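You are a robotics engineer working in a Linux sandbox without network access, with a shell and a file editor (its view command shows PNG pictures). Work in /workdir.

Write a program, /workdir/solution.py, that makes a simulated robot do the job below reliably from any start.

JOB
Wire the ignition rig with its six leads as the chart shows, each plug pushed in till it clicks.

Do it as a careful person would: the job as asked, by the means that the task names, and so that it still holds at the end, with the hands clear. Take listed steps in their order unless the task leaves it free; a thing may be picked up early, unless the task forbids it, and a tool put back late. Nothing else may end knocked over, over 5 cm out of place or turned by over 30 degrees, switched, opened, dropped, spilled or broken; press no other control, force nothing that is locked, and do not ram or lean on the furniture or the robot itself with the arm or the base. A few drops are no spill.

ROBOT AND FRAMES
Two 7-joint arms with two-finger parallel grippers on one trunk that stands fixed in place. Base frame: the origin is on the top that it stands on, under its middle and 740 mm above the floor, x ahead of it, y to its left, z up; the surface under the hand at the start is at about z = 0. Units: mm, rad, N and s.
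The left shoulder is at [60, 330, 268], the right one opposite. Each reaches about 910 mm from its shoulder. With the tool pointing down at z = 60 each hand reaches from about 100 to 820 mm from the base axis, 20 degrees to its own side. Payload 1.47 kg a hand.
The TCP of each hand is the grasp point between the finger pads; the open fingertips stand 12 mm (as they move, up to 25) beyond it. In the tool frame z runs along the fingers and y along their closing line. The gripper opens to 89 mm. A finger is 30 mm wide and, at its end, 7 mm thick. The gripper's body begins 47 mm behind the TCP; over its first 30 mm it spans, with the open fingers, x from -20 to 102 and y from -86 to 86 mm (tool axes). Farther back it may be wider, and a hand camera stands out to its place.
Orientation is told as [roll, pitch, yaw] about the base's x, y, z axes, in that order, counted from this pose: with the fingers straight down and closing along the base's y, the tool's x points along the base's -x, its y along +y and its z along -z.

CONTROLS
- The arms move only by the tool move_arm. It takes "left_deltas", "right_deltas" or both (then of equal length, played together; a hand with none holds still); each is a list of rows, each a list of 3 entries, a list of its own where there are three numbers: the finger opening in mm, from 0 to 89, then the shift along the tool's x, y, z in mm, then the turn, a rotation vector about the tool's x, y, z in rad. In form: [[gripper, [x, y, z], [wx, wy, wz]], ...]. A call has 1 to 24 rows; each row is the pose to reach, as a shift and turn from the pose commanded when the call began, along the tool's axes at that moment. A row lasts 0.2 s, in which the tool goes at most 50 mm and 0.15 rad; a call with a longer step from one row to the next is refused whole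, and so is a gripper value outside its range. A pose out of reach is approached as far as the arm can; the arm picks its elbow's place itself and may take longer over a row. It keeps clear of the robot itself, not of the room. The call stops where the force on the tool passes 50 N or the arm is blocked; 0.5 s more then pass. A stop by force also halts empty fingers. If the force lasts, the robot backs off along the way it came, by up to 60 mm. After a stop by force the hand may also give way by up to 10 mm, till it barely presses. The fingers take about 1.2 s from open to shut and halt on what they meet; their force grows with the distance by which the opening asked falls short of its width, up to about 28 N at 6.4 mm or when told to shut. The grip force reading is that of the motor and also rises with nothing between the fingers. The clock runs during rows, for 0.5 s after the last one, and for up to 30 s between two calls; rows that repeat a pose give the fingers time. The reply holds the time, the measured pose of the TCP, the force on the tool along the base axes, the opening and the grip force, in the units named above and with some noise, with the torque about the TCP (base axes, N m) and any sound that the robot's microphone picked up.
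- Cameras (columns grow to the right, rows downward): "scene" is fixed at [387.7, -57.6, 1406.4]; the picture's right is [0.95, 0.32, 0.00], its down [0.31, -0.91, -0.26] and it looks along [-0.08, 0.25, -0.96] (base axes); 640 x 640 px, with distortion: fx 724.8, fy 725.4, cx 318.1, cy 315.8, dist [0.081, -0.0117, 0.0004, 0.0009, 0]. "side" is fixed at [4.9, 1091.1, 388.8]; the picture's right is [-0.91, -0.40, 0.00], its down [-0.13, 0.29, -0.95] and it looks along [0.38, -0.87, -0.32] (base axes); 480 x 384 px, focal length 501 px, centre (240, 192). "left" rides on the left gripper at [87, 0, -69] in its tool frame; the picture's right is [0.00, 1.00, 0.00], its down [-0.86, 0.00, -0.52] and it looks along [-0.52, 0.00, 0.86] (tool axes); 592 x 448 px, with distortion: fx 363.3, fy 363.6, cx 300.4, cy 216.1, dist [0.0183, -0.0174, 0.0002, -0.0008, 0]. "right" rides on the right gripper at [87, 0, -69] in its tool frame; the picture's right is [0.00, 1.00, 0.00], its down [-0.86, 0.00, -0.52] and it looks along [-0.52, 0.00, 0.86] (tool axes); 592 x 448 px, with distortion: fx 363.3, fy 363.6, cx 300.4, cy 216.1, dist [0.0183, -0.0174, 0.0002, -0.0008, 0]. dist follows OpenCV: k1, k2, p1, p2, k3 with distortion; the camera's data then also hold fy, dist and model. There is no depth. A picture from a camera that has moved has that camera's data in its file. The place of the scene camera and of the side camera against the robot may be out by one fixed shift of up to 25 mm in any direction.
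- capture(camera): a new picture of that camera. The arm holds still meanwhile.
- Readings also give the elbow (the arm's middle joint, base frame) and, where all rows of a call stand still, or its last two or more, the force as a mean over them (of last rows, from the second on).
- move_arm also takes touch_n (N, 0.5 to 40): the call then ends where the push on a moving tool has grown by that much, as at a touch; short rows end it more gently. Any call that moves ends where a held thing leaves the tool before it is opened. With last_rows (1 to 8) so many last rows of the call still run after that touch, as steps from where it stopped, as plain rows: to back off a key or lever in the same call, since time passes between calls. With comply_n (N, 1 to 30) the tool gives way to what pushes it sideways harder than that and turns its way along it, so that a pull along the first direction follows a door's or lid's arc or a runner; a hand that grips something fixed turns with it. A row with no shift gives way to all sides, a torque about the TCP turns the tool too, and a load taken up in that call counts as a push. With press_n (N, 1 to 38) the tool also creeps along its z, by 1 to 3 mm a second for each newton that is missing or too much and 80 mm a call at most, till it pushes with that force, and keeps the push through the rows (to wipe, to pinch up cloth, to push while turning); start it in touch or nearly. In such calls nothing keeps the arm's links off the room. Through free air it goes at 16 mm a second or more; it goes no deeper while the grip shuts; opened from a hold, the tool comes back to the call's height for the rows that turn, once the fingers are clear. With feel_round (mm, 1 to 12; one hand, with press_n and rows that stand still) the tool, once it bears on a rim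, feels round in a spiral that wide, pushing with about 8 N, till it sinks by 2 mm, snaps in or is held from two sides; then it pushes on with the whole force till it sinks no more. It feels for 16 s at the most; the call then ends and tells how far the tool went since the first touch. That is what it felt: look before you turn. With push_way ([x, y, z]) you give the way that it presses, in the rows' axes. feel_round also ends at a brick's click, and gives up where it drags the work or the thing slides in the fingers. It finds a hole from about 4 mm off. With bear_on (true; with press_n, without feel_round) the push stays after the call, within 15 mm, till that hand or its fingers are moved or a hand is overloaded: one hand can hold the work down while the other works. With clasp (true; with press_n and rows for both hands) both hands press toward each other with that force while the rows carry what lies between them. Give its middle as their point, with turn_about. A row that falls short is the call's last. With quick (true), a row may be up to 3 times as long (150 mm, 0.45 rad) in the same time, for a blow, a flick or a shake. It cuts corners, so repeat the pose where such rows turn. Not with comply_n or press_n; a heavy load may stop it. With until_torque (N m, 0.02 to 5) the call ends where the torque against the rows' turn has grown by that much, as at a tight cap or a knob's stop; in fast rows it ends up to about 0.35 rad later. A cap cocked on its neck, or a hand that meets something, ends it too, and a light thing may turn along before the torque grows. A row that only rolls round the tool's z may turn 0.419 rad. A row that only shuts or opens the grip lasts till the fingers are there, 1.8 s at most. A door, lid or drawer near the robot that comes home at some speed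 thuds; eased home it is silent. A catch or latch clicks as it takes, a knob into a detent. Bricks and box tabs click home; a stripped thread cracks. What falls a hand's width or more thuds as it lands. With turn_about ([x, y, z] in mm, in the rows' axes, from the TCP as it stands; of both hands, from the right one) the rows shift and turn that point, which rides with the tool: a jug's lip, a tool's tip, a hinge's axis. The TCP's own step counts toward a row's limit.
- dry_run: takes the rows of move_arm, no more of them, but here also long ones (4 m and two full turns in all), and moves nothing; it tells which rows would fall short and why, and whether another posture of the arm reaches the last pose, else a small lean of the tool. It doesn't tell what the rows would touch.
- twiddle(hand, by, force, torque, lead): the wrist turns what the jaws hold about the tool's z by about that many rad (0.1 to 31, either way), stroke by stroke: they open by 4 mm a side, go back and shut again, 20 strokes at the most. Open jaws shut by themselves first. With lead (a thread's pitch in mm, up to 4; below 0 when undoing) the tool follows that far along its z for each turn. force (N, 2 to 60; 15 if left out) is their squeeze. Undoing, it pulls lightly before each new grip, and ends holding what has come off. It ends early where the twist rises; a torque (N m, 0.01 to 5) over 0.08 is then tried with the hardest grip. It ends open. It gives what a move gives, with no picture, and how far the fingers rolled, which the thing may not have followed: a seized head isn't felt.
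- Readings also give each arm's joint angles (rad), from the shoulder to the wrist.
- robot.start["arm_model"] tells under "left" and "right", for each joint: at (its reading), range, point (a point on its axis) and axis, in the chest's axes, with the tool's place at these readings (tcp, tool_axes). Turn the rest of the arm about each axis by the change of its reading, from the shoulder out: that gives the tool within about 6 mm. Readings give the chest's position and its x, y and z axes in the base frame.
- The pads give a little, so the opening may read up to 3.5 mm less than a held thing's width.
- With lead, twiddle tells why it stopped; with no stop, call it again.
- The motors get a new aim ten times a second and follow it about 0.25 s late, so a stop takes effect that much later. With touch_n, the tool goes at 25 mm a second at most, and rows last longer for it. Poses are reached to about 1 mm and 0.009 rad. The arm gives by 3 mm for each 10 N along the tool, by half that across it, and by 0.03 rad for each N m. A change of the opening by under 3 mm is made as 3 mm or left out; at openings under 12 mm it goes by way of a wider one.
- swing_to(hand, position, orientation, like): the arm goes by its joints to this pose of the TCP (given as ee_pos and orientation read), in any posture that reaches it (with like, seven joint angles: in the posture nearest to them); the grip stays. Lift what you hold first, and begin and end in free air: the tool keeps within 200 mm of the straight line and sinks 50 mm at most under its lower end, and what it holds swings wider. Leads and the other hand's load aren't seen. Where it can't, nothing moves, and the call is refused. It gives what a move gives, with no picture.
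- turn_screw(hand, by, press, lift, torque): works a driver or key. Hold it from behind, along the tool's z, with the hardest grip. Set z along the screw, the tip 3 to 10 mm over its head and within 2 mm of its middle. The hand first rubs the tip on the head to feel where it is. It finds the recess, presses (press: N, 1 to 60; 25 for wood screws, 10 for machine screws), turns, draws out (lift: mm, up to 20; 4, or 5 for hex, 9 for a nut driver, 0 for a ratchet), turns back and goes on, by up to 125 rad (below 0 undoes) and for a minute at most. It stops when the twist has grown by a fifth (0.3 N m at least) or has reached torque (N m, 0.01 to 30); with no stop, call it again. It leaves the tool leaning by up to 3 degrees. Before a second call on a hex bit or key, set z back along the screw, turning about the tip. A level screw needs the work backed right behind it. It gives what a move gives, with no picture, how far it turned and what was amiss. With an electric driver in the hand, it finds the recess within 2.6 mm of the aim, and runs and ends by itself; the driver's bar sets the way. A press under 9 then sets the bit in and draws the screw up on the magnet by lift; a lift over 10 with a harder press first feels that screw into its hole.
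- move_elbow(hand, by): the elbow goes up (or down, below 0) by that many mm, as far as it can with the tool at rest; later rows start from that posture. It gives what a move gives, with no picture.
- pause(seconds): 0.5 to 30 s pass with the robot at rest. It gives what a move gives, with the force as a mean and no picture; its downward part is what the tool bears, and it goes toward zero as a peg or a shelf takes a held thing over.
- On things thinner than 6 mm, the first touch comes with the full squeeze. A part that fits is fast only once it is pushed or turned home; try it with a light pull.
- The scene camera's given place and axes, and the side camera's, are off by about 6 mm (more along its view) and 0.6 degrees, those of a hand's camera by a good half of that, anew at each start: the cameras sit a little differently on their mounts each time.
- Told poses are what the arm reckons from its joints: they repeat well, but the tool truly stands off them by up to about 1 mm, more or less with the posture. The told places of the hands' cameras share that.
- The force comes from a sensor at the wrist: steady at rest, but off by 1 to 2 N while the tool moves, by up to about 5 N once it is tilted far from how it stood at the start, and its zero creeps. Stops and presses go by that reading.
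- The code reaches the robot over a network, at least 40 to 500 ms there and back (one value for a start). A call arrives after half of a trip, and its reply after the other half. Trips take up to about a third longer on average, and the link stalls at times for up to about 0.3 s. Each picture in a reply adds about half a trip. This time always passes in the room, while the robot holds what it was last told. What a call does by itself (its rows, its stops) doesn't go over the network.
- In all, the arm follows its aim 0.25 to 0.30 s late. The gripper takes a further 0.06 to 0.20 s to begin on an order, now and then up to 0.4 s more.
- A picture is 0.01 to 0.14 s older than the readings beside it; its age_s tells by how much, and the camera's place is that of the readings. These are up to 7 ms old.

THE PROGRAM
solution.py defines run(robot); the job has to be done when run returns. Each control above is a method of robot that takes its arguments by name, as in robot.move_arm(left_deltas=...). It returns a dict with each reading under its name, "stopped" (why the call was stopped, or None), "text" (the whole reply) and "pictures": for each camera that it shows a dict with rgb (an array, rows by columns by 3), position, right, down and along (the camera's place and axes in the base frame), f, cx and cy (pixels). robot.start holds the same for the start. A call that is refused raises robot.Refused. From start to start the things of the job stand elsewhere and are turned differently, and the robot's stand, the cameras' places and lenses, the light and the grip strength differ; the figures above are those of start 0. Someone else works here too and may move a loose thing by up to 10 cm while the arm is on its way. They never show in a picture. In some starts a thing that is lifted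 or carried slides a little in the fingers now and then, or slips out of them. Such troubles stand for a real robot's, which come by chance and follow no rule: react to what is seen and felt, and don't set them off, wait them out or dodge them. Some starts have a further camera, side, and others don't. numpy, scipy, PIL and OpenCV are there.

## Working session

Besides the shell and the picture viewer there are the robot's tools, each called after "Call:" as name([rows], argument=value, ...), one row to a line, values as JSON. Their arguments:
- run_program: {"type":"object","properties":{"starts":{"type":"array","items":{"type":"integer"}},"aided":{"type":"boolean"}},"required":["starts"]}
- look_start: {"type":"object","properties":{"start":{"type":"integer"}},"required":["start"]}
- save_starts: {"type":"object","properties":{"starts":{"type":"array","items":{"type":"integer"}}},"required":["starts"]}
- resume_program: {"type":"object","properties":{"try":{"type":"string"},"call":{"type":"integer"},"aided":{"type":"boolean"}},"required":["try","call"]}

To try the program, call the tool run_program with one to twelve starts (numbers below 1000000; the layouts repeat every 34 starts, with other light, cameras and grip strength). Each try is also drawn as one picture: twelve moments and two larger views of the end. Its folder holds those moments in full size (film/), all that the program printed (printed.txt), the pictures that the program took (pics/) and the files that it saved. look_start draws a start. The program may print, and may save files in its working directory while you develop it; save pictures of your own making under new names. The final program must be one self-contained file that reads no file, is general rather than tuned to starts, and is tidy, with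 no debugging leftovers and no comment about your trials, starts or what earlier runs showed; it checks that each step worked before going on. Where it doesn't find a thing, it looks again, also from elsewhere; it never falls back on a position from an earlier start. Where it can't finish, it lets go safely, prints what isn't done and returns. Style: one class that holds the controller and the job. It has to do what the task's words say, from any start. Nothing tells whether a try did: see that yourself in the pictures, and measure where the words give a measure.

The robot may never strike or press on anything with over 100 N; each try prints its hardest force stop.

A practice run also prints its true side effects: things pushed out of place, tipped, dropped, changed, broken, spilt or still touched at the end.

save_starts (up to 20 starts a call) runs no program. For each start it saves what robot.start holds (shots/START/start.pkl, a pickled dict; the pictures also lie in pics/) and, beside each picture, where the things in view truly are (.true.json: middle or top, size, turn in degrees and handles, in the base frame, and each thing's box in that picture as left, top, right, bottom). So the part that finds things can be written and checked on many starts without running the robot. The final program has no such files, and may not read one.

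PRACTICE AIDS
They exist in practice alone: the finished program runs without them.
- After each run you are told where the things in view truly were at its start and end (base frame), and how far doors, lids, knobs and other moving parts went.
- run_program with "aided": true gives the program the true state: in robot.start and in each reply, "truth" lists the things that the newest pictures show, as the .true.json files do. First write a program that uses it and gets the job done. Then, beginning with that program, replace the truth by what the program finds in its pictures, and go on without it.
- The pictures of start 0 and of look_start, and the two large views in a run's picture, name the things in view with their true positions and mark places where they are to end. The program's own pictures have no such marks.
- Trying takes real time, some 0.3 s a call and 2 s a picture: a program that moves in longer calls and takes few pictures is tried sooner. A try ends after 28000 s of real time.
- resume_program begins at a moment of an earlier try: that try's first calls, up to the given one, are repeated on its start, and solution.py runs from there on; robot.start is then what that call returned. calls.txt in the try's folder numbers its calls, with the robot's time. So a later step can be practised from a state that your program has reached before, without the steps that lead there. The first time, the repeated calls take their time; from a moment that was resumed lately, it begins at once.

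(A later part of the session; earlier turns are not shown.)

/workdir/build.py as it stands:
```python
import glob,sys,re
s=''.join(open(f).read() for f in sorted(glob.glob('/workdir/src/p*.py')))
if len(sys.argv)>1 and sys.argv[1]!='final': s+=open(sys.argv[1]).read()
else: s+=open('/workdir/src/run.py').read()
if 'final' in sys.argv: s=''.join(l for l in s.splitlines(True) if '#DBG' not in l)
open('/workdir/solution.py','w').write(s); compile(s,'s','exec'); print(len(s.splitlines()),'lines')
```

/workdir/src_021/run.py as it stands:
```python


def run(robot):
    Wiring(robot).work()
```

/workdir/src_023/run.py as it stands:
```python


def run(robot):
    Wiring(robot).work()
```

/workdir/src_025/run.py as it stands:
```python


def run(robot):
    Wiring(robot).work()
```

```bash
cd /workdir; python build.py final; python lint.py | grep -v " top"; sed -n 84,720p solution.py
```

```text
2040 lines
unknown attrs []
unused methods [] unused attrs set()
unused globals []
long lines []
TIME_LIMIT = 3600


class Wiring:
    """The two arms, what their cameras have found, and the job itself."""

    def __init__(self, robot):
        self.robot = robot
        self.state = robot.start
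        self.mount = {name: np.zeros(6) for name in HANDS}
        self.models = {hand: self.arm_model(hand) for hand in HANDS}
        self.aim = {hand: self.pose(hand) for hand in HANDS}
        self.opening = dict.fromkeys(HANDS, WIDE_OPEN)
        self.parked = {}
        self.rig = self.chart = self.active = None
        self.sightings, self.failures, self.heard, self.circuit = [], [], "", {}
        self.loose, self.seated, self.doubtful, self.cords = [], {}, set(), []
        self.spent = {socket: [] for socket in SOCKETS}

    # ------------------------------------------------------------ geometry

    @staticmethod
    def unit(v):
        v = np.asarray(v, float)
        return v / np.maximum(np.linalg.norm(v, axis=-1, keepdims=True), 1e-9)

    @staticmethod
    def turn(rotvec):
        rotvec = np.asarray(rotvec, float)
        return Rotation.from_rotvec(rotvec.reshape(-1, 3)).as_matrix().reshape(rotvec.shape + (3,))

    @staticmethod
    def heading(angle):
        return np.stack([np.cos(angle), np.sin(angle), np.zeros_like(angle)], -1)

    @staticmethod
    def rod_gap(points, first, second, radius):
        span, offset = np.subtract(second, first), points - first
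        return np.linalg.norm(offset - np.clip(offset @ span / (span @ span), 0, 1)[..., None] * span, axis=-1) - radius

    @staticmethod
    def box_gap(points, low, high):
        beyond = np.maximum(low - points, points - high)
        return np.linalg.norm(np.maximum(beyond, 0), axis=-1) + np.minimum(beyond.max(-1), 0)

    def from_rig(self, points, rig=None):
        rig = self.rig if rig is None else rig
        return np.asarray(points, float) @ self.turn(UP * rig[3]).T + rig[:3]

    def to_rig(self, points):
        return (np.asarray(points, float) - self.rig[:3]) @ self.turn(UP * self.rig[3])

    def mouth(self, socket):
        return self.from_rig([*SOCKETS[socket], MOUTH_Z])

    # ------------------------------------------------------------- cameras

    def make_view(self, name, picture):
        u, _, vt = np.linalg.svd(np.array([picture[k] for k in ("right", "down", "along")], float))
        return Item(name=name, rgb=np.asarray(picture["rgb"], np.float32), told_axes=u @ vt,
                    told_eye=np.array(picture["position"], float),
                    focal=np.array([picture["f"], picture.get("fy", picture["f"])], float),
                    centre=np.array([picture["cx"], picture["cy"]], float),
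                    dist=np.array(picture.get("dist", np.zeros(5)), float), maps={})

    def placed(self, view, mount=None):
        """The camera's true place and axes (as rows), with its mount's error taken out."""
        mount = self.mount.get(view.name, np.zeros(6)) if mount is None else mount
        return view.told_eye + mount[:3] @ view.told_axes, self.turn(mount[3:]).T @ view.told_axes

    def project(self, view, points, mount=None):
        eye, axes = self.placed(view, mount)
        p = (np.asarray(points, float) - eye) @ axes.T
        depth = np.maximum(p[..., 2], 1.0)
        x, y = np.clip(p[..., 0] / depth, -1.5, 1.5), np.clip(p[..., 1] / depth, -1.5, 1.5)
        k1, k2, p1, p2, k3 = view.dist
        r2 = x * x + y * y
        radial = 1 + r2 * (k1 + r2 * (k2 + r2 * k3))
        return np.stack([x * radial + 2 * p1 * x * y + p2 * (r2 + 2 * x * x),
                         y * radial + p1 * (r2 + 2 * y * y) + 2 * p2 * x * y], -1) * view.focal + view.centre

    def rays(self, view, pixels):
        k = np.array([[view.focal[0], 0, view.centre[0]], [0, view.focal[1], view.centre[1]], [0, 0, 1]])
        flat = cv2.undistortPoints(np.asarray(pixels, float).reshape(-1, 1, 2), k, view.dist).reshape(-1, 2)
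        return self.unit(np.c_[flat, np.ones(len(flat))] @ self.placed(view)[1])

    @staticmethod
    def sample(image, pixels, outside=0.0):
        """The image's values at these pixels, interpolated."""
        h, w = image.shape[:2]
        u, v = pixels[..., 0], pixels[..., 1]
        inside = (u >= 0) & (u < w - 1) & (v >= 0) & (v < h - 1)
        u, v = np.where(inside, u, 0), np.where(inside, v, 0)
        i, j = v.astype(np.intp), u.astype(np.intp)
        a, b = u - j, v - i
        if image.ndim == 3:
            a, b, inside = a[..., None], b[..., None], inside[..., None]
        value = ((image[i, j] * (1 - a) + image[i, j + 1] * a) * (1 - b)
                 + (image[i + 1, j] * (1 - a) + image[i + 1, j + 1] * a) * b)
        return np.where(inside, value, outside)

    @staticmethod
    def lattice(origin, first, second, half_first, half_second, step):
        """A grid of points on a plane; rows run along first, columns along second."""
        i = np.arange(-round(half_first / step), round(half_first / step) + 1) * step
        j = np.arange(-round(half_second / step), round(half_second / step) + 1) * step
        return np.asarray(origin) + i[:, None, None] * np.asarray(first) + j[None, :, None] * np.asarray(second)

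    @staticmethod
    def peak(scores):
        """The highest score and its place (row, column) from the middle, to a part of a cell."""
        i, j = np.unravel_index(np.argmax(scores), scores.shape)
        if not (0 < i < scores.shape[0] - 1 and 0 < j < scores.shape[1] - 1):
            return 0.0, np.zeros(2)
        lines = scores[i - 1:i + 2, j], scores[i, j - 1:j + 2]
        parts = [0.5 * (a - c) / min(a - 2 * b + c, -1e-9) for a, b, c in lines]
        return scores[i, j], np.array([i, j]) + parts - (np.array(scores.shape) - 1) / 2

    # ------------------------------------------------------------- the rig

    @staticmethod
    def rig_picture(x, y):
        """How the rig looks from above, at these places in its frame."""
        def box(cx, cy, hx, hy):
            return (abs(x - cx) < hx) & (abs(y - cy) < hy)

        image = np.zeros(x.shape + (3,), np.float32) + (55, 130, 95)
        image[box(0, 0, 114, 204)] = (190, 155, 80)
        image[box(-64, 0, 25, 86) | box(-62, 150, 38, 32) | box(-62, -150, 38, 32)] = (55, 57, 60)
        image[box(LABEL_X, 0, 6, 80)] = (140, 140, 140)
        image[box(-78, 156, 15, 25)] = (205, 170, 35)
        image[box(*SOCKETS["battery"], 13, 13)] = (195, 50, 55)
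        image[box(*SOCKETS["switch"], 13, 13)] = (45, 85, 195)
        for name in "ABCD":
            cx, cy = SOCKETS[name]
            image[np.hypot(x - CYLINDER_X, y - cy) < 28] = (45, 45, 45)
            image[box(CYLINDER_X, cy, 12, 12)] = (180, 180, 180)
            image[box(cx, cy, 13, 13)] = (235, 235, 230)
        return image

    def search_rig(self, view, step=6.0):
        """The rig's likeliest pose in one picture, with the match's score."""
        def channels(rgb):
            r, g, b = np.moveaxis(rgb, -1, 0)
            return np.float32(np.dstack([(r + g + b) / 4, r - g, (r + g) / 2 - b]))

        points = self.lattice([420, 0, MOUTH_Z - 5], [1, 0, 0], [0, 1, 0], 600, 840, step)
        ground = self.sample(cv2.GaussianBlur(view.rgb, (0, 0), 1.5), self.project(view, points), np.nan)
        seen = ~np.isnan(ground[..., 0])
        if seen.sum() < 500:
            return 0.0, None
        ground[~seen] = np.median(ground[seen], axis=0)
        ground = channels(ground)
        best = (0.0, None)
        for yaw in np.radians(np.arange(-90, 91, 5)):
            reach = abs(self.turn(UP * yaw)) @ [120, 210, 0]
            local = self.lattice([0, 0, 0], [1, 0, 0], [0, 1, 0], reach[0], reach[1], step) @ self.turn(UP * yaw)
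            pattern = cv2.GaussianBlur(channels(self.rig_picture(local[..., 0], local[..., 1])), (0, 0), 0.8)
            score, cell = self.peak(cv2.matchTemplate(ground, pattern, cv2.TM_CCOEFF_NORMED))
            if score > best[0]:
                best = (score, np.array([420 + cell[0] * step, cell[1] * step, 0.0, yaw]))
        return best

    @staticmethod
    def rig_marks():
        """The rig's small marks: place, half size of the pattern, and its brightness at (x, y)."""
        def disc(radius):
            return lambda x, y: np.clip((np.hypot(x, y) - radius) * 2, -1, 1)

        def ring(radius):
            return lambda x, y: np.exp(-((np.hypot(x, y) - radius) / 0.7) ** 2)

        def label(hx, hy):
            return lambda x, y: np.where((abs(x) < hx - 2) & (abs(y) < hy - 2), 0.3,
                                         np.clip(np.minimum(hx - abs(x), hy - abs(y)) * 2, -1, 1))

        marks = {}
        for name, (x, y) in SOCKETS.items():
            if name in "ABCD":
                marks[name] = ((x, y, MOUTH_Z), 5.5, disc(2.4))
                marks["cylinder " + name] = ((CYLINDER_X, y, CYLINDER_Z), 18, label(12, 12))
            else:
                marks[name] = ((x, y, MOUTH_Z), 5.5, ring(2.7 if name.isdigit() else 3.6))
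                if abs(y) < 100:
                    marks["label " + name] = ((LABEL_X, y, MOUTH_Z), 11, label(6.5, 9.3))
        for sx, sy in itertools.product((-1, 1), repeat=2):
            marks[f"screw {sx} {sy}"] = ((sx * SCREW[0], sy * SCREW[1], SCREW[2]), 6, disc(4))
        return marks

    def find_mark(self, view, mark, reach, least=0.6):
        """Where a mark of the rig is in the picture, or None."""
        place, half, brightness = mark
        step = max(0.35, reach / 25)
        local = self.lattice([0, 0, 0], [1, 0, 0], [0, 1, 0], half, half, step)
        pattern = cv2.GaussianBlur(np.float32(brightness(local[..., 0], local[..., 1])), (0, 0), 0.5 / step)
        points = self.from_rig(self.lattice(place, [1, 0, 0], [0, 1, 0], half + reach, half + reach, step))
        patch = self.sample(view.rgb[..., 1], self.project(view, points), np.nan)
        if np.isnan(patch).any():
            return None
        score, cell = self.peak(cv2.matchTemplate(np.float32(patch), pattern, cv2.TM_CCOEFF_NORMED))
        if score < least:
            return None
        return self.project(view, self.from_rig(np.array(place) + [cell[0] * step, cell[1] * step, 0]))

    def sight_marks(self, view, reach):
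        """The rig's marks that a picture shows, without those that disagree with the rest; None if too few."""
        found = [(mark[0], self.find_mark(view, mark, reach)) for name, mark in self.rig_marks().items()
                 if reach < 10 or name.startswith("cylinder")]
        found = [(place, pixel) for place, pixel in found if pixel is not None]
        if len(found) < 2:
            return None
        places, pixels = map(np.array, zip(*found))
        misses = pixels - self.project(view, self.from_rig(places))
        kept = np.linalg.norm(misses - np.median(misses, 0), axis=1) < reach / 2
        camera = Item(**{**vars(view), "rgb": None, "maps": None})
        return Item(view=camera, places=places[kept], pixels=pixels[kept]) if kept.sum() >= 2 else None

    def fit_rig(self, sightings):
        """Fits the rig's pose and the mounts of the hands' cameras to marks that were sighted.

        The marks of one picture share the arm's error, so their common miss counts for less."""
        def misses(x):
            mounts = dict(zip(HANDS, x[4:].reshape(2, 6)))
            errors = [self.project(seen.view, self.from_rig(seen.places, x[:4]), mounts[seen.view.name]) - seen.pixels
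                      for seen in sightings]
            errors = [(error - (1 - (1 + 8 * len(error)) ** -0.5) * error.mean(0)).ravel() / 0.2 for error in errors]
            return np.concatenate(errors + [x[4:] / np.tile(np.repeat([3, 0.006], 3), 2), x[2:3]])

        guess = np.concatenate([self.rig] + [self.mount[hand] for hand in HANDS])
        fit = least_squares(misses, guess, loss="soft_l1", x_scale="jac", max_nfev=25).x
        self.rig, self.mount = fit[:4], dict(zip(HANDS, fit[4:].reshape(2, 6)))
        for socket, plug in self.seated.items():
            plug.front = self.mouth(socket)

    # ----------------------------------------------------------- the chart

    def chart_frame(self, chart):
        """The middle of the sheet's foot and its right, up and front, from (X, Y, yaw, lean)."""
        x, y, yaw, lean = chart
        back = self.heading(self.rig[3] + yaw)
        right, up = np.cross(back, UP), np.cos(lean) * UP + np.sin(lean) * back
        return self.from_rig([x, y, 8.0]), np.array([right, up, np.cross(right, up)])

    def on_chart(self, chart, places):
        foot, frame = self.chart_frame(chart)
        return foot + np.asarray(places, float) @ frame[:2]

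    @staticmethod
    def chart_picture(a, b):
        """The brightness of the chart's printed parts, without its wires."""
        image = np.full(a.shape, 200, np.float32)
        image[(abs(abs(a) - 163) < 32) & (abs(b - 71.5) < 29.5)] = 170
        image[(abs(a) < 105.5) & (abs(b - 71.5) < 29.5)] = 45
        for place in np.arange(-85, 86, 34):
            image[np.hypot(a - place, b - 86.5) < 4.7] = 220
            image[(abs(a - place) < 6) & (abs(b - 59) < 11)] = 150
        for place in CHART_POSTS.values():
            image[np.hypot(a - place, b - 236.5) < 25.5] = 140
            image[(abs(a - place) < 8) & (abs(b - 236.5) < 16)] = 70
        return image

    def chart_sample(self, view, chart, places):
        """The picture's brightness at these places on the sheet; nan where it doesn't show them."""
        pixels = self.project(view, self.on_chart(chart, places))
        grey = self.sample(view.rgb[..., 1], pixels, np.nan)
        return np.where(self.sample(self.colour_maps(view, "orange").known, pixels) > 0.5, grey, np.nan)

    def find_chart(self, views):
        """The chart's pose (X, Y, yaw, lean) in the rig's frame, and how well it matches."""
        places = self.lattice([0, 150], [0, 1], [1, 0], 120, 201, 1.5)
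        printed = cv2.GaussianBlur(self.chart_picture(places[..., 0], places[..., 1]), (0, 0), 1)
        wide = self.lattice([0, 150], [0, 1], [1, 0], 150, 330, 3)
        best = (0.0, None)
        for x, yaw in itertools.product(range(120, 221, 20), np.radians(np.arange(-20, 21, 5))):
            chart = np.array([x, 0, yaw, np.pi / 6])
            grey = np.float32(self.chart_sample(views[0], chart, wide))
            if np.isnan(grey).mean() < 0.7:
                grey[np.isnan(grey)] = np.nanmean(grey)
                score, cell = self.peak(cv2.matchTemplate(grey, printed[::2, ::2], cv2.TM_CCOEFF_NORMED))
                if score > best[0]:
                    best = (score, chart + 3 * cell[1] * np.array([np.sin(yaw), -np.cos(yaw), 0, 0]))
        if best[1] is None:
            return 0.0, None

        def misses(chart, blur):
            errors = []
            for view in views:
                grey = np.float32(self.chart_sample(view, chart, places))
                seen = ~np.isnan(grey)
                error = np.zeros(grey.shape, np.float32)
< truncated lines 296-402 >
... np.zeros((0, 3)), np.zeros((0, 2)), np.zeros((0, 2)), 0
        points, normals = np.array(points), np.array(normals)
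        pixels = self.project(view, front + points @ frame)
        offsets = np.arange(-reach - 2, reach + 2.01, 0.5)
        lines = pixels[:, None] + offsets[:, None] * normals[:, None]
        strength, mask = self.sample(maps.strength, lines), self.sample(maps.mask, lines)
        drop = (strength[:, 2:-6] - strength[:, 6:-2]) * (mask[:, :-8] > 0.5) * (mask[:, 8:] < 0.5)
        best = np.argmax(drop, axis=1)
        window = np.take_along_axis(strength, best[:, None] + np.arange(9), axis=1)
        slope = np.maximum(-np.diff(window, axis=1), 0) ** 2
        offset = offsets[best] + (slope @ (np.arange(8) + 0.5)) * 0.5 / np.maximum(slope.sum(1), 1e-6)
        visible = self.sample(maps.known, pixels - 1.5 * normals) > 0.5
        good = (drop.max(1) > 10) & visible
        return points[good], normals[good], (pixels + offset[:, None] * normals)[good], int(visible.sum())

    def fit_plug(self, views, colour, front, axis, side=None, trust=(8.0, 0.5), bounds=None):
        """Fits a plug's outline to the pictures, from a guess that is good to about trust (mm, rad).

        With side (the normal of a flat that is known) the eight flats are modelled, else a cylinder.
        bounds(front, axis) gives further misses to keep small."""
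        first = self.across(axis)[0] if side is None else self.unit(side - (side @ axis) * axis)
        guess = np.array([axis, first, np.cross(axis, first)])
        middle = front - axis * BODY_LENGTH / 2
        weights = np.r_[np.full(3, 1 / trust[0]), np.full(2, 1 / trust[1]), 3.0]

        def pose(x):
            frame = guess @ self.turn(x[3:5] @ guess[1:]).T
            return middle + x[:3] + frame[0] * BODY_LENGTH / 2, frame

        def misses(x):
            place, frame = pose(x)
            errors = [((self.project(view, place + points @ frame) - pixels) * normals).sum(1) + x[5]
                      for view, (points, normals, pixels, _) in zip(views, edges)]
            return np.concatenate(errors + [x * weights, bounds(place, frame[0]) if bounds else []])

        x = np.zeros(6)
        for reach in (5, 3, 1.5):
            edges = [self.outline_edges(view, colour, *pose(x), side is not None, reach) for view in views]
            counts = np.cumsum([len(edge[0]) for edge in edges])
            for _ in range(4):
                errors = misses(x)
                slopes = np.stack([(misses(x + step) - errors) / 1e-3 for step in np.eye(6) * 1e-3], 1)
                weight = np.where(np.arange(len(errors)) < counts[-1], 1 / (1 + (errors / (0.35 * reach)) ** 2), 1)
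                x = x - np.linalg.solve(slopes.T @ (slopes * weight[:, None]), slopes.T @ (errors * weight))
        hits = [part.sum() for part in np.split(abs(misses(x)) < 1.0, counts)]
        shares = sorted((hit / edge[3] for hit, edge in zip(hits, edges) if edge[3] >= 15), reverse=True)
        place, frame = pose(x)
        return Item(colour=colour, front=place, axis=frame[0], views=len(shares),
                    support=float(np.mean(shares[:max(2, len(shares) - 1)])) if shares else 0.0)

    def settled(self, views, plug):
        """The plug fitted again as lying on the table, if it is about that low."""
        def lowest(front, axis):
            return min(front[2] - BODY_LENGTH * max(axis[2], 0) - PLUG_RADIUS * np.hypot(*axis[:2]),
                       front[2] + PIN_LENGTH[plug.colour] * axis[2] - 1.3)

        if lowest(plug.front, plug.axis) > 4:
            return plug
        flat = abs(plug.axis[2]) < 0.09
        return self.fit_plug(views, plug.colour, plug.front, plug.axis, self.across(plug.axis)[0] if flat else None,
                             bounds=lambda front, axis: [30 * lowest(front, axis), 1000 * flat * axis[2]])

    def plug_guesses(self, views, colour, seed):
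        """The likeliest (front, axis) of a plug that has this point inside its body."""
        axes = np.array([np.cos(pitch) * self.heading(angle) - np.sin(pitch) * UP
                         for pitch in np.radians([-50, -25, 0, 20, 40, 60, 75, 88])
                         for angle in np.linspace(0, 2 * np.pi, max(1, int(26 * np.cos(pitch))), endpoint=False)])
        shifts = np.arange(5.0, 24, 3)
        fronts = (seed + shifts[:, None, None] * axes).reshape(-1, 3)
        axes = np.tile(axes, (len(shifts), 1))
        along, radius = np.array([-2.5, -7, -14, -21, -26, -33]), np.array([2.5, 5.5, 5.5, 5.5, 3.5, 2.7])
        score = np.zeros(len(axes))
        for view in views:
            maps, sight = self.colour_maps(view, colour), seed - self.placed(view)[0]
            scale = view.focal[0] / np.linalg.norm(sight)
            pixels = self.project(view, fronts[:, None] + along[:, None] * axes[:, None])
            inside = np.minimum(self.sample(maps.depth, pixels) / (radius * scale), 1).mean(1)
            side = self.unit(np.cross(axes, sight))
            ahead = np.cross(self.unit(sight), side)
            bulge = 7 * abs(axes @ self.unit(sight))[:, None]
            rim = [fronts + s * axes + sign * 9.5 * side for s in (-4, -14, -24) for sign in (-1, 1)]
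            rim += [fronts + (bulge + 3) * ahead + sign * 3 * side for sign in (-1, 0, 1)]
            rim += [fronts - BODY_LENGTH * axes - (bulge + 4) * ahead + sign * 6 * side for sign in (-1, 1)]
            outside = self.sample(maps.mask * maps.known, self.project(view, np.stack(rim, 1))).mean(1)
            score += inside - outside
        lowest = np.minimum(fronts[:, 2], fronts[:, 2] - BODY_LENGTH * axes[:, 2])
        score -= 0.1 * np.maximum(4 - lowest, 0)
        guesses = []
        for i in np.argsort(-score)[:200]:
            if len(guesses) < 3 and score[i] > score.max() - 0.5 and all(axes[i] @ axis < 0.8 for _, axis in guesses):
                guesses.append((fronts[i], axes[i]))
        return guesses

    def plug_seeds(self, views, colour):
        """Points that lie well inside this colour in two pictures or more, the best first."""
        heights = np.r_[6.5:170:3.0]
        points = []
        for view in views:
            maps, eye = self.colour_maps(view, colour), self.placed(view)[0]
            depth = maps.depth * maps.known
            ridge = (depth >= cv2.dilate(depth, np.ones((3, 3))) - 0.5) & (depth > 2.8 * view.focal[0] / eye[2])
            pixels = np.argwhere(ridge)[:, ::-1]
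            if len(pixels):
                pixels = pixels[np.unique(pixels // 4, axis=0, return_index=True)[1]]
                rays = self.rays(view, pixels)
                rays = rays[rays[:, 2] < -0.3]
                points.append((eye + rays[:, None] * ((heights - eye[2]) / rays[:, 2:])[..., None]).reshape(-1, 3))
        if not points:
            return np.zeros((0, 3))
        points = np.concatenate(points)
        points = points[(abs(self.to_rig(points)[:, :2]) < (560, 640)).all(1)]
        votes, score = np.zeros(len(points)), -points[:, 2] / 600
        for view in views:
            maps, pixels = self.colour_maps(view, colour), self.project(view, points)
            distances = np.linalg.norm(points - self.placed(view)[0], axis=1)
            size = self.sample(maps.depth, pixels) * distances / view.focal[0]
            known = self.sample(maps.known, pixels) > 0.5
            votes += known & (size > 3)
            score += np.where(known, np.minimum(size / 6.5, 1) - 0.4, 0)
        keep = (votes >= 2) & (score > 0.25)
        return points[keep][np.argsort(-score[keep])]

    def find_plugs(self, views, colour):
        """The loose plugs of this colour that two or more of the pictures show."""
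        seeds, fits = self.plug_seeds(views, colour), []
        seated, plugs = [plug for plug in self.seated.values() if plug.colour == colour], []
        for plug in seated:
            seeds = seeds[sum(self.covers(view, plug, seeds).astype(int) for view in views) < 2]
        for _ in range(16):
            if not len(seeds):
                break
            tries = [self.fit_plug(views, colour, *guess) for guess in self.plug_guesses(views, colour, seeds[0])]
            tries = [fit for fit in tries if fit.views >= 2 and fit.support > 0.5 and self.has_room(fit)]
            spent = np.linalg.norm(seeds - seeds[0], axis=1) < 8
            if tries:
                fits.append(max(tries, key=lambda fit: fit.support))
                if fits[-1].support > 0.75:
                    spent |= sum(self.covers(view, fits[-1], seeds).astype(int) for view in views) >= 2
            seeds = seeds[~spent]
        for fit in sorted(fits, key=lambda fit: -fit.support):
            body = fit.front - np.linspace(4, 24, 6)[:, None] * fit.axis
            own = 0
            for view in views:
                shown = self.sample(self.colour_maps(view, colour).mask, self.project(view, body)) > 0.5
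                for plug in seated + plugs:
                    shown &= ~self.covers(view, plug, body)
                own += shown.mean() > 0.6
            if own >= 2:
                plugs.append(fit)
        plugs = [self.settled(views, plug) for plug in plugs]
        return [plug for plug in plugs if plug.support > 0.5][:PLUG_COUNT[colour] - len(seated)]

    def has_room(self, plug):
        """Whether a plug could be there: not in the table, in a coloured socket or in a seated plug."""
        body = plug.front - np.array([3, 14, 25])[:, None] * plug.axis
        gaps = [self.rod_gap(body, other.front, other.front + BOOT_END * UP, 10) for other in self.seated.values()]
        gaps += [self.box_gap(self.to_rig(body) - [*SOCKETS[socket], 0], np.array([-14, -14, 0]), [14, 14, MOUTH_Z]) - 2
                 for socket in ("battery", "switch")]
        return min(np.min(gaps), body[1, 2] - 2) > 0

    def covers(self, view, plug, points):
        """Which of the points lie on the plug as this view sees them."""
        ends = self.project(view, [plug.front, plug.front - plug.axis * BOOT_END])
        span, offset = ends[1] - ends[0], self.project(view, points) - ends[0]
        miss = offset - np.clip(offset @ span / max(span @ span, 1e-6), 0, 1)[:, None] * span
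        return np.linalg.norm(miss, axis=1) < 7 * view.focal[0] / np.linalg.norm(plug.front - self.placed(view)[0])

    @staticmethod
    def middle(plug):
        return plug.front - plug.axis * BODY_LENGTH / 2

    # ----------------------------------------------------------- the cords

    def cord_map(self, view, colour):
        """A picture in which the cord of a lead with plugs of this colour is bright."""
        if (colour, "cord") not in view.maps:
            rgb = cv2.GaussianBlur(view.rgb, (0, 0), 0.8)
            r, g, b = np.moveaxis(rgb, -1, 0)
            level = cv2.GaussianBlur(rgb.mean(2), (0, 0), 12) + 25
            bright = {"orange": rgb.min(2), "red": r - np.maximum(g, b), "blue": 1.3 * (b - np.maximum(r, g))}[colour]
            view.maps[colour, "cord"] = bright, level
        return view.maps[colour, "cord"]

    def cord_evidence(self, views, colour, points, ways):
        """How clearly the pictures show a cord that runs these ways through these points, up to 1."""
        total, count = np.zeros(len(points)), np.zeros(len(points))
        for view in views:
            bright, level = self.cord_map(view, colour)
            pixels = self.project(view, points)
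            width = 2.8 * view.focal[0] / np.linalg.norm(points - self.placed(view)[0], axis=1) + 1.2
            side = self.unit((self.project(view, points + ways) - pixels)[:, ::-1] * [1, -1]) * width[:, None]
            middle = self.sample(bright, pixels)
            ridge = middle - np.maximum(self.sample(bright, pixels + side), self.sample(bright, pixels - side))
            known = self.sample(self.colour_maps(view, "orange").known, pixels) > 0.5
            total += known * (middle > 0) * np.tanh(np.maximum(ridge, 0) / (0.4 * self.sample(level, pixels, 1.0)))
            count += known
        return total / np.maximum(count, 2)

    def trace_cord(self, views, plug, others, step=CORD_STEP, beam=250):
        """Follows a plug's cord through the pictures.

        Returns, for each of the other plugs that it may lead to, an item with the two ends,
        the cord's points and a score of up to 1; the likeliest comes first.
        The plug keeps the first stretch of its cord as its tail."""
        bends = np.array([(0, 0)] + [(bend * np.cos(angle), bend * np.sin(angle))
                                     for bend, count in ((0.1, 6), (0.22, 8), (0.4, 8))
                                     for angle in np.arange(count) * 2 * np.pi / count])
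        jitter = np.array(list(itertools.product((-1.2, 0, 1.2), repeat=2))) @ self.across(plug.axis)
        paths = (plug.front - BOOT_END * plug.axis + jitter)[:, None]
        ways, curls, scores = np.tile(-plug.axis, (9, 1)), np.zeros((9, 3)), np.zeros(9)
        found = {}
        for length in np.arange(step, CORD_LENGTH + 25, step):
            side = self.unit(np.cross(ways, [0.01, 0.02, 1]))
            changes = bends @ np.stack([side, np.cross(ways, side)], 1)
            turned = self.unit((ways + 0.6 * curls)[:, None] + changes).reshape(-1, 3)
            parents = np.repeat(np.arange(len(paths)), len(bends))
            points = paths[parents, -1] + step * turned
            totals = (scores[parents] + self.cord_evidence(views, plug.colour, points, turned)
                      - 6 * (changes ** 2).sum(2).ravel() - 0.4 * np.maximum(1 - points[:, 2], 0))
            order = np.argsort(-totals)[:10 * beam]
            cells = np.round(np.c_[points[order] / 2.5, turned[order] * 3]).astype(int)
            order = order[np.sort(np.unique(cells, axis=0, return_index=True)[1])[:beam]]
            paths = np.concatenate([paths[parents[order]], points[order, None]], 1)
            ways, curls, scores = turned[order], turned[order] - ways[parents[order]], totals[order]
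            if paths.shape[1] == 24:
                plug.tail = paths[0]
            for index, other in enumerate(others if length > CORD_LENGTH - 60 else ()):
                gaps = np.linalg.norm(paths[:, -1] - other.front + BOOT_END * other.axis, axis=1)
                rest = max(CORD_LENGTH - length, 0) * self.holds(self.seated.values(), other)
                gaps = np.maximum(gaps - 0.7 * rest, 0)
                strain = (0.3 * gaps + 4 * (1 - ways @ other.axis) * (rest < 20)
                          + 0.3 * max(abs(length + rest - CORD_LENGTH) - 6, 0))
                ends = (scores - strain) * step / (length + rest / 2) - (gaps > 12)
                best = np.argmax(ends)
                if ends[best] > (found[index].score if index in found else 0.0):
                    found[index] = Item(ends=(plug, other), points=paths[best], score=float(ends[best]))
        return sorted(found.values(), key=lambda cord: -cord.score)

    # ------------------------------------------------- the arms and the room

    def arm_model(self, hand):
```

```bash
cd /workdir; ls; cat src/run.py; cat src/p9_job.py
```

```text
ba0.py
base.py
build.py
camu.py
dev.py
e1.py
e18.py
e18b.py
e2.py
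e20.py
e3.py
e4.py
e_a.py
ed.py
exp.py
exp_base.py
exp_resume.py
kin.py
lat.pkl
lint.py
mont.py
pics
rigs.pkl
runs
shot.py
shots
show.py
solution.py
src
src_009
src_010
src_012
src_017
src_018
src_020
src_021
src_023
src_025
src_run_el.py
src_run_resume.py
src_run_side.py
start0
t_ba.py
t_ba2.py
t_c.py
t_call.py
t_ch.py
t_ch2.py
t_ch3.py
t_col.py
t_cord.py
t_cr2.py
t_cross.py
t_dim.py
t_emp.py
t_end.py
t_ev.py
t_f.py
t_fake.py
t_fit.py
t_gone.py
t_h.py
t_hand.py
t_hist.py
t_hoist.py
t_hoist2.py
t_hoist3.py
t_hoist4.py
t_i.py
t_ik.py
t_ins.py
t_ins2.py
t_ins3.py
t_jam.py
t_lat.py
t_lat2.py
t_lat3.py
t_loops.py
t_mast.py
t_mem.py
t_np.py
t_own.py
t_park.py
t_peak.py
t_plan.py
t_plug.py
t_press.py
t_reh.py
t_rig.py
t_rise.py
t_route.py
t_route2.py
t_seat.py
t_seq.py
t_short.py
t_snap.py
t_sp.py
t_spring.py
t_top.py
t_tr.py
t_trap.py
t_traps.py
t_tw.py
t_w.py
t_why.py
v


def run(robot):
    Wiring(robot).work()

    # ------------------------------------------------------------- the job

    def find_rig(self):
        views = [self.make_view(name, picture) for name, picture in self.robot.start["pictures"].items()]
        self.rig = max((self.search_rig(view) for view in views), key=lambda found: found[0])[1]
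        self.parked = {hand: self.parking(hand) for hand in HANDS}
        return self.calibrate(HANDS)

    def wires(self):
        """The chart's wires as (colour, socket, socket), or None if it can't be read."""
        for y, rise in ((0, 1.0), (70, 0.7), (-70, 0.7), (0, 1.6)):
            views = self.look(self.from_rig([240, y, 135]), self.from_rig([-1, 0, rise]) - self.rig[:3], 420)
            for i in range(len(views)):
                score, chart = self.find_chart(views[i:] + views[:i])
                posts = self.read_chart(views, chart) if score > 0.6 else None
                self.note("chart", score, chart, posts)  #DBG
                if posts:
                    self.chart = chart
                    return [("orange", post, number) for number, post in sorted(posts.items())] + [
                        ("red", "battery", "3V"), ("blue", "switch", "SW")]
        return None

    def fellow(self, plug):
        """The plug at the other end of this one's cord, if that is known."""
        for cord in self.cords:
            if self.holds(cord.ends, plug):
                return cord.ends[cord.ends[0] is plug]
        return None

    def candidates(self, wire, anywhere=False):
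        """The loose plugs that may go into the wire's next socket."""
        colour, *sockets = wire
        plugs = [plug for plug in self.loose if plug.colour == colour]
        begun = [self.seated[socket] for socket in sockets if socket in self.seated]
        if colour != "orange":
            return plugs
        if not begun:
            whole = [plug for plug in plugs if self.holds(plugs, self.fellow(plug))]
            if not anywhere:
                return [plug for plug in whole if self.to_rig(plug.front)[1] * SOCKETS[sockets[0]][1] > 0]
            half_done = any((post in self.seated) != (self.circuit[post] in self.seated) for post in CHART_POSTS)
            return whole or ([] if half_done else plugs)
        single = [plug for plug in plugs if self.fellow(plug) is None]
        count = len(plugs) + sum(plug.colour == colour for plug in self.seated.values())
        if len(single) == 1 and count == PLUG_COUNT[colour] and self.fellow(begun[0]) is None:
            return single
        return [plug for plug in plugs if self.fellow(plug) is begun[0]]

    def search(self, wire):
        """Looks round the rig, at the wire's end of it first, till it finds a plug for the wire."""
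        side = np.sign(SOCKETS[wire[1]][1])
        places = [(60, 310), (-130, 260), (0, 160), (170, 260), (-190, 130), (-60, 460), (150, 460), (0, 0),
                  (60, -310), (-130, -260), (-280, 300), (-220, 0), (0, -160), (170, -260)]
        for x, y in places if wire[0] == "orange" else [places[1], places[0]] + places[2:]:
            if self.candidates(wire):
                return self.candidates(wire)
            self.survey(self.from_rig([x, side * y, 0]))
        return self.candidates(wire, anywhere=True)

    def standing(self, socket):
        """The plugs that stand in a socket without being home."""
        return [plug for plug in self.loose
                if np.linalg.norm(plug.front - self.mouth(socket)) < 15 and plug.axis[2] < -0.9]

    def wire_up(self, wire):
        """Plugs both ends of a lead in, as far as it can."""
        for attempt in range(10):
            empty = [socket for socket in wire[1:] if socket not in self.seated]
            if not empty or self.state["time"] > TIME_LIMIT:
                break
            socket = max(empty, key=lambda socket: len(self.standing(socket)))
            plugs = self.standing(socket) or self.search(wire)
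            plan = next(filter(None, map(self.get_ready, self.choices(plugs, socket, stuck=attempt == 6))), None)
            if plan is None:
                self.note("NO PLAN", wire, len(plugs))  #DBG
                break
            if plan.goal.spot is not None:
                self.spent[socket].append(plan.goal.spot)
            self.survey(self.carry_out(plan) * [1, 1, 0.5])
            if "pop" in self.heard:
                self.inspect()

    def inspect(self, thorough=False):
        """Looks the seated plugs over from above, and from the side if it is to be thorough or while one
        that was heard to pop isn't found. Those that stand too high in every look count as loose again."""
        for y in (100, -100):
            self.survey(self.from_rig([-25, y, 40]))
        rises = {socket: [] for socket in self.seated}
        for y, toward in ((100, (-1, 0, 0.9)), (-100, (-1, 0, 0.9)), (90, (0, 1, 0.9)), (-90, (0, -1, 0.9))):
            if not thorough and "pop" not in self.heard:
                return
            views = self.look(self.from_rig([-25, y, 55]), self.from_rig(toward) - self.rig[:3], 270)
            views = [view for view in views if self.true_up(view)]
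            if len(views) < 2:
                continue
            self.check_seats(views)
            for socket, plug in self.seated.items():
                if self.in_sight(views, self.middle(plug)):
                    rises[socket].append(self.rise(views, plug.front, plug.colour))
        self.heard = ""
        self.note("   LIFTED", self.doubtful, {socket: np.array(rises[socket]) for socket in self.seated})  #DBG
        for socket in list(self.seated):
            limit, unseen = (HOME_WITHIN, LIFTED_FROM) if socket in self.doubtful else (LIFTED_FROM, 0)
            rise = min((rise for rise in rises[socket] if not np.isnan(rise)), default=unseen)
            if rise > limit:
                self.note("   RESEAT", socket, rise)  #DBG
                self.loose.append(self.seated.pop(socket))
                self.loose[-1].front = self.mouth(socket) + rise * UP

    def work(self):
        if not self.find_rig():
            return print("Not done: the rig wasn't found.")
        wires = self.wires()
        if wires is None:
            return print("Not done: the chart couldn't be read.")
        wires.sort(key=lambda wire: (-np.sign(SOCKETS[wire[1]][1]), wire[0] != "orange", abs(SOCKETS[wire[1]][1])))
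        self.circuit = {one: other for wire in wires for one, other in itertools.permutations(wire[1:])}
        for _ in range(4):
            for wire in wires:
                self.wire_up(wire)
            self.inspect(thorough=True)
            for hand in HANDS:
                self.park(hand)
            done = len(self.seated) == len(self.circuit) and "pop" not in self.heard
            if done or self.state["time"] > TIME_LIMIT:
                break
        print(" " * 3000)  #DBG
        for colour, first, second in wires:
            if first not in self.seated or second not in self.seated:
                print(f"Not done: the {colour} lead from {first} to {second}.")
```

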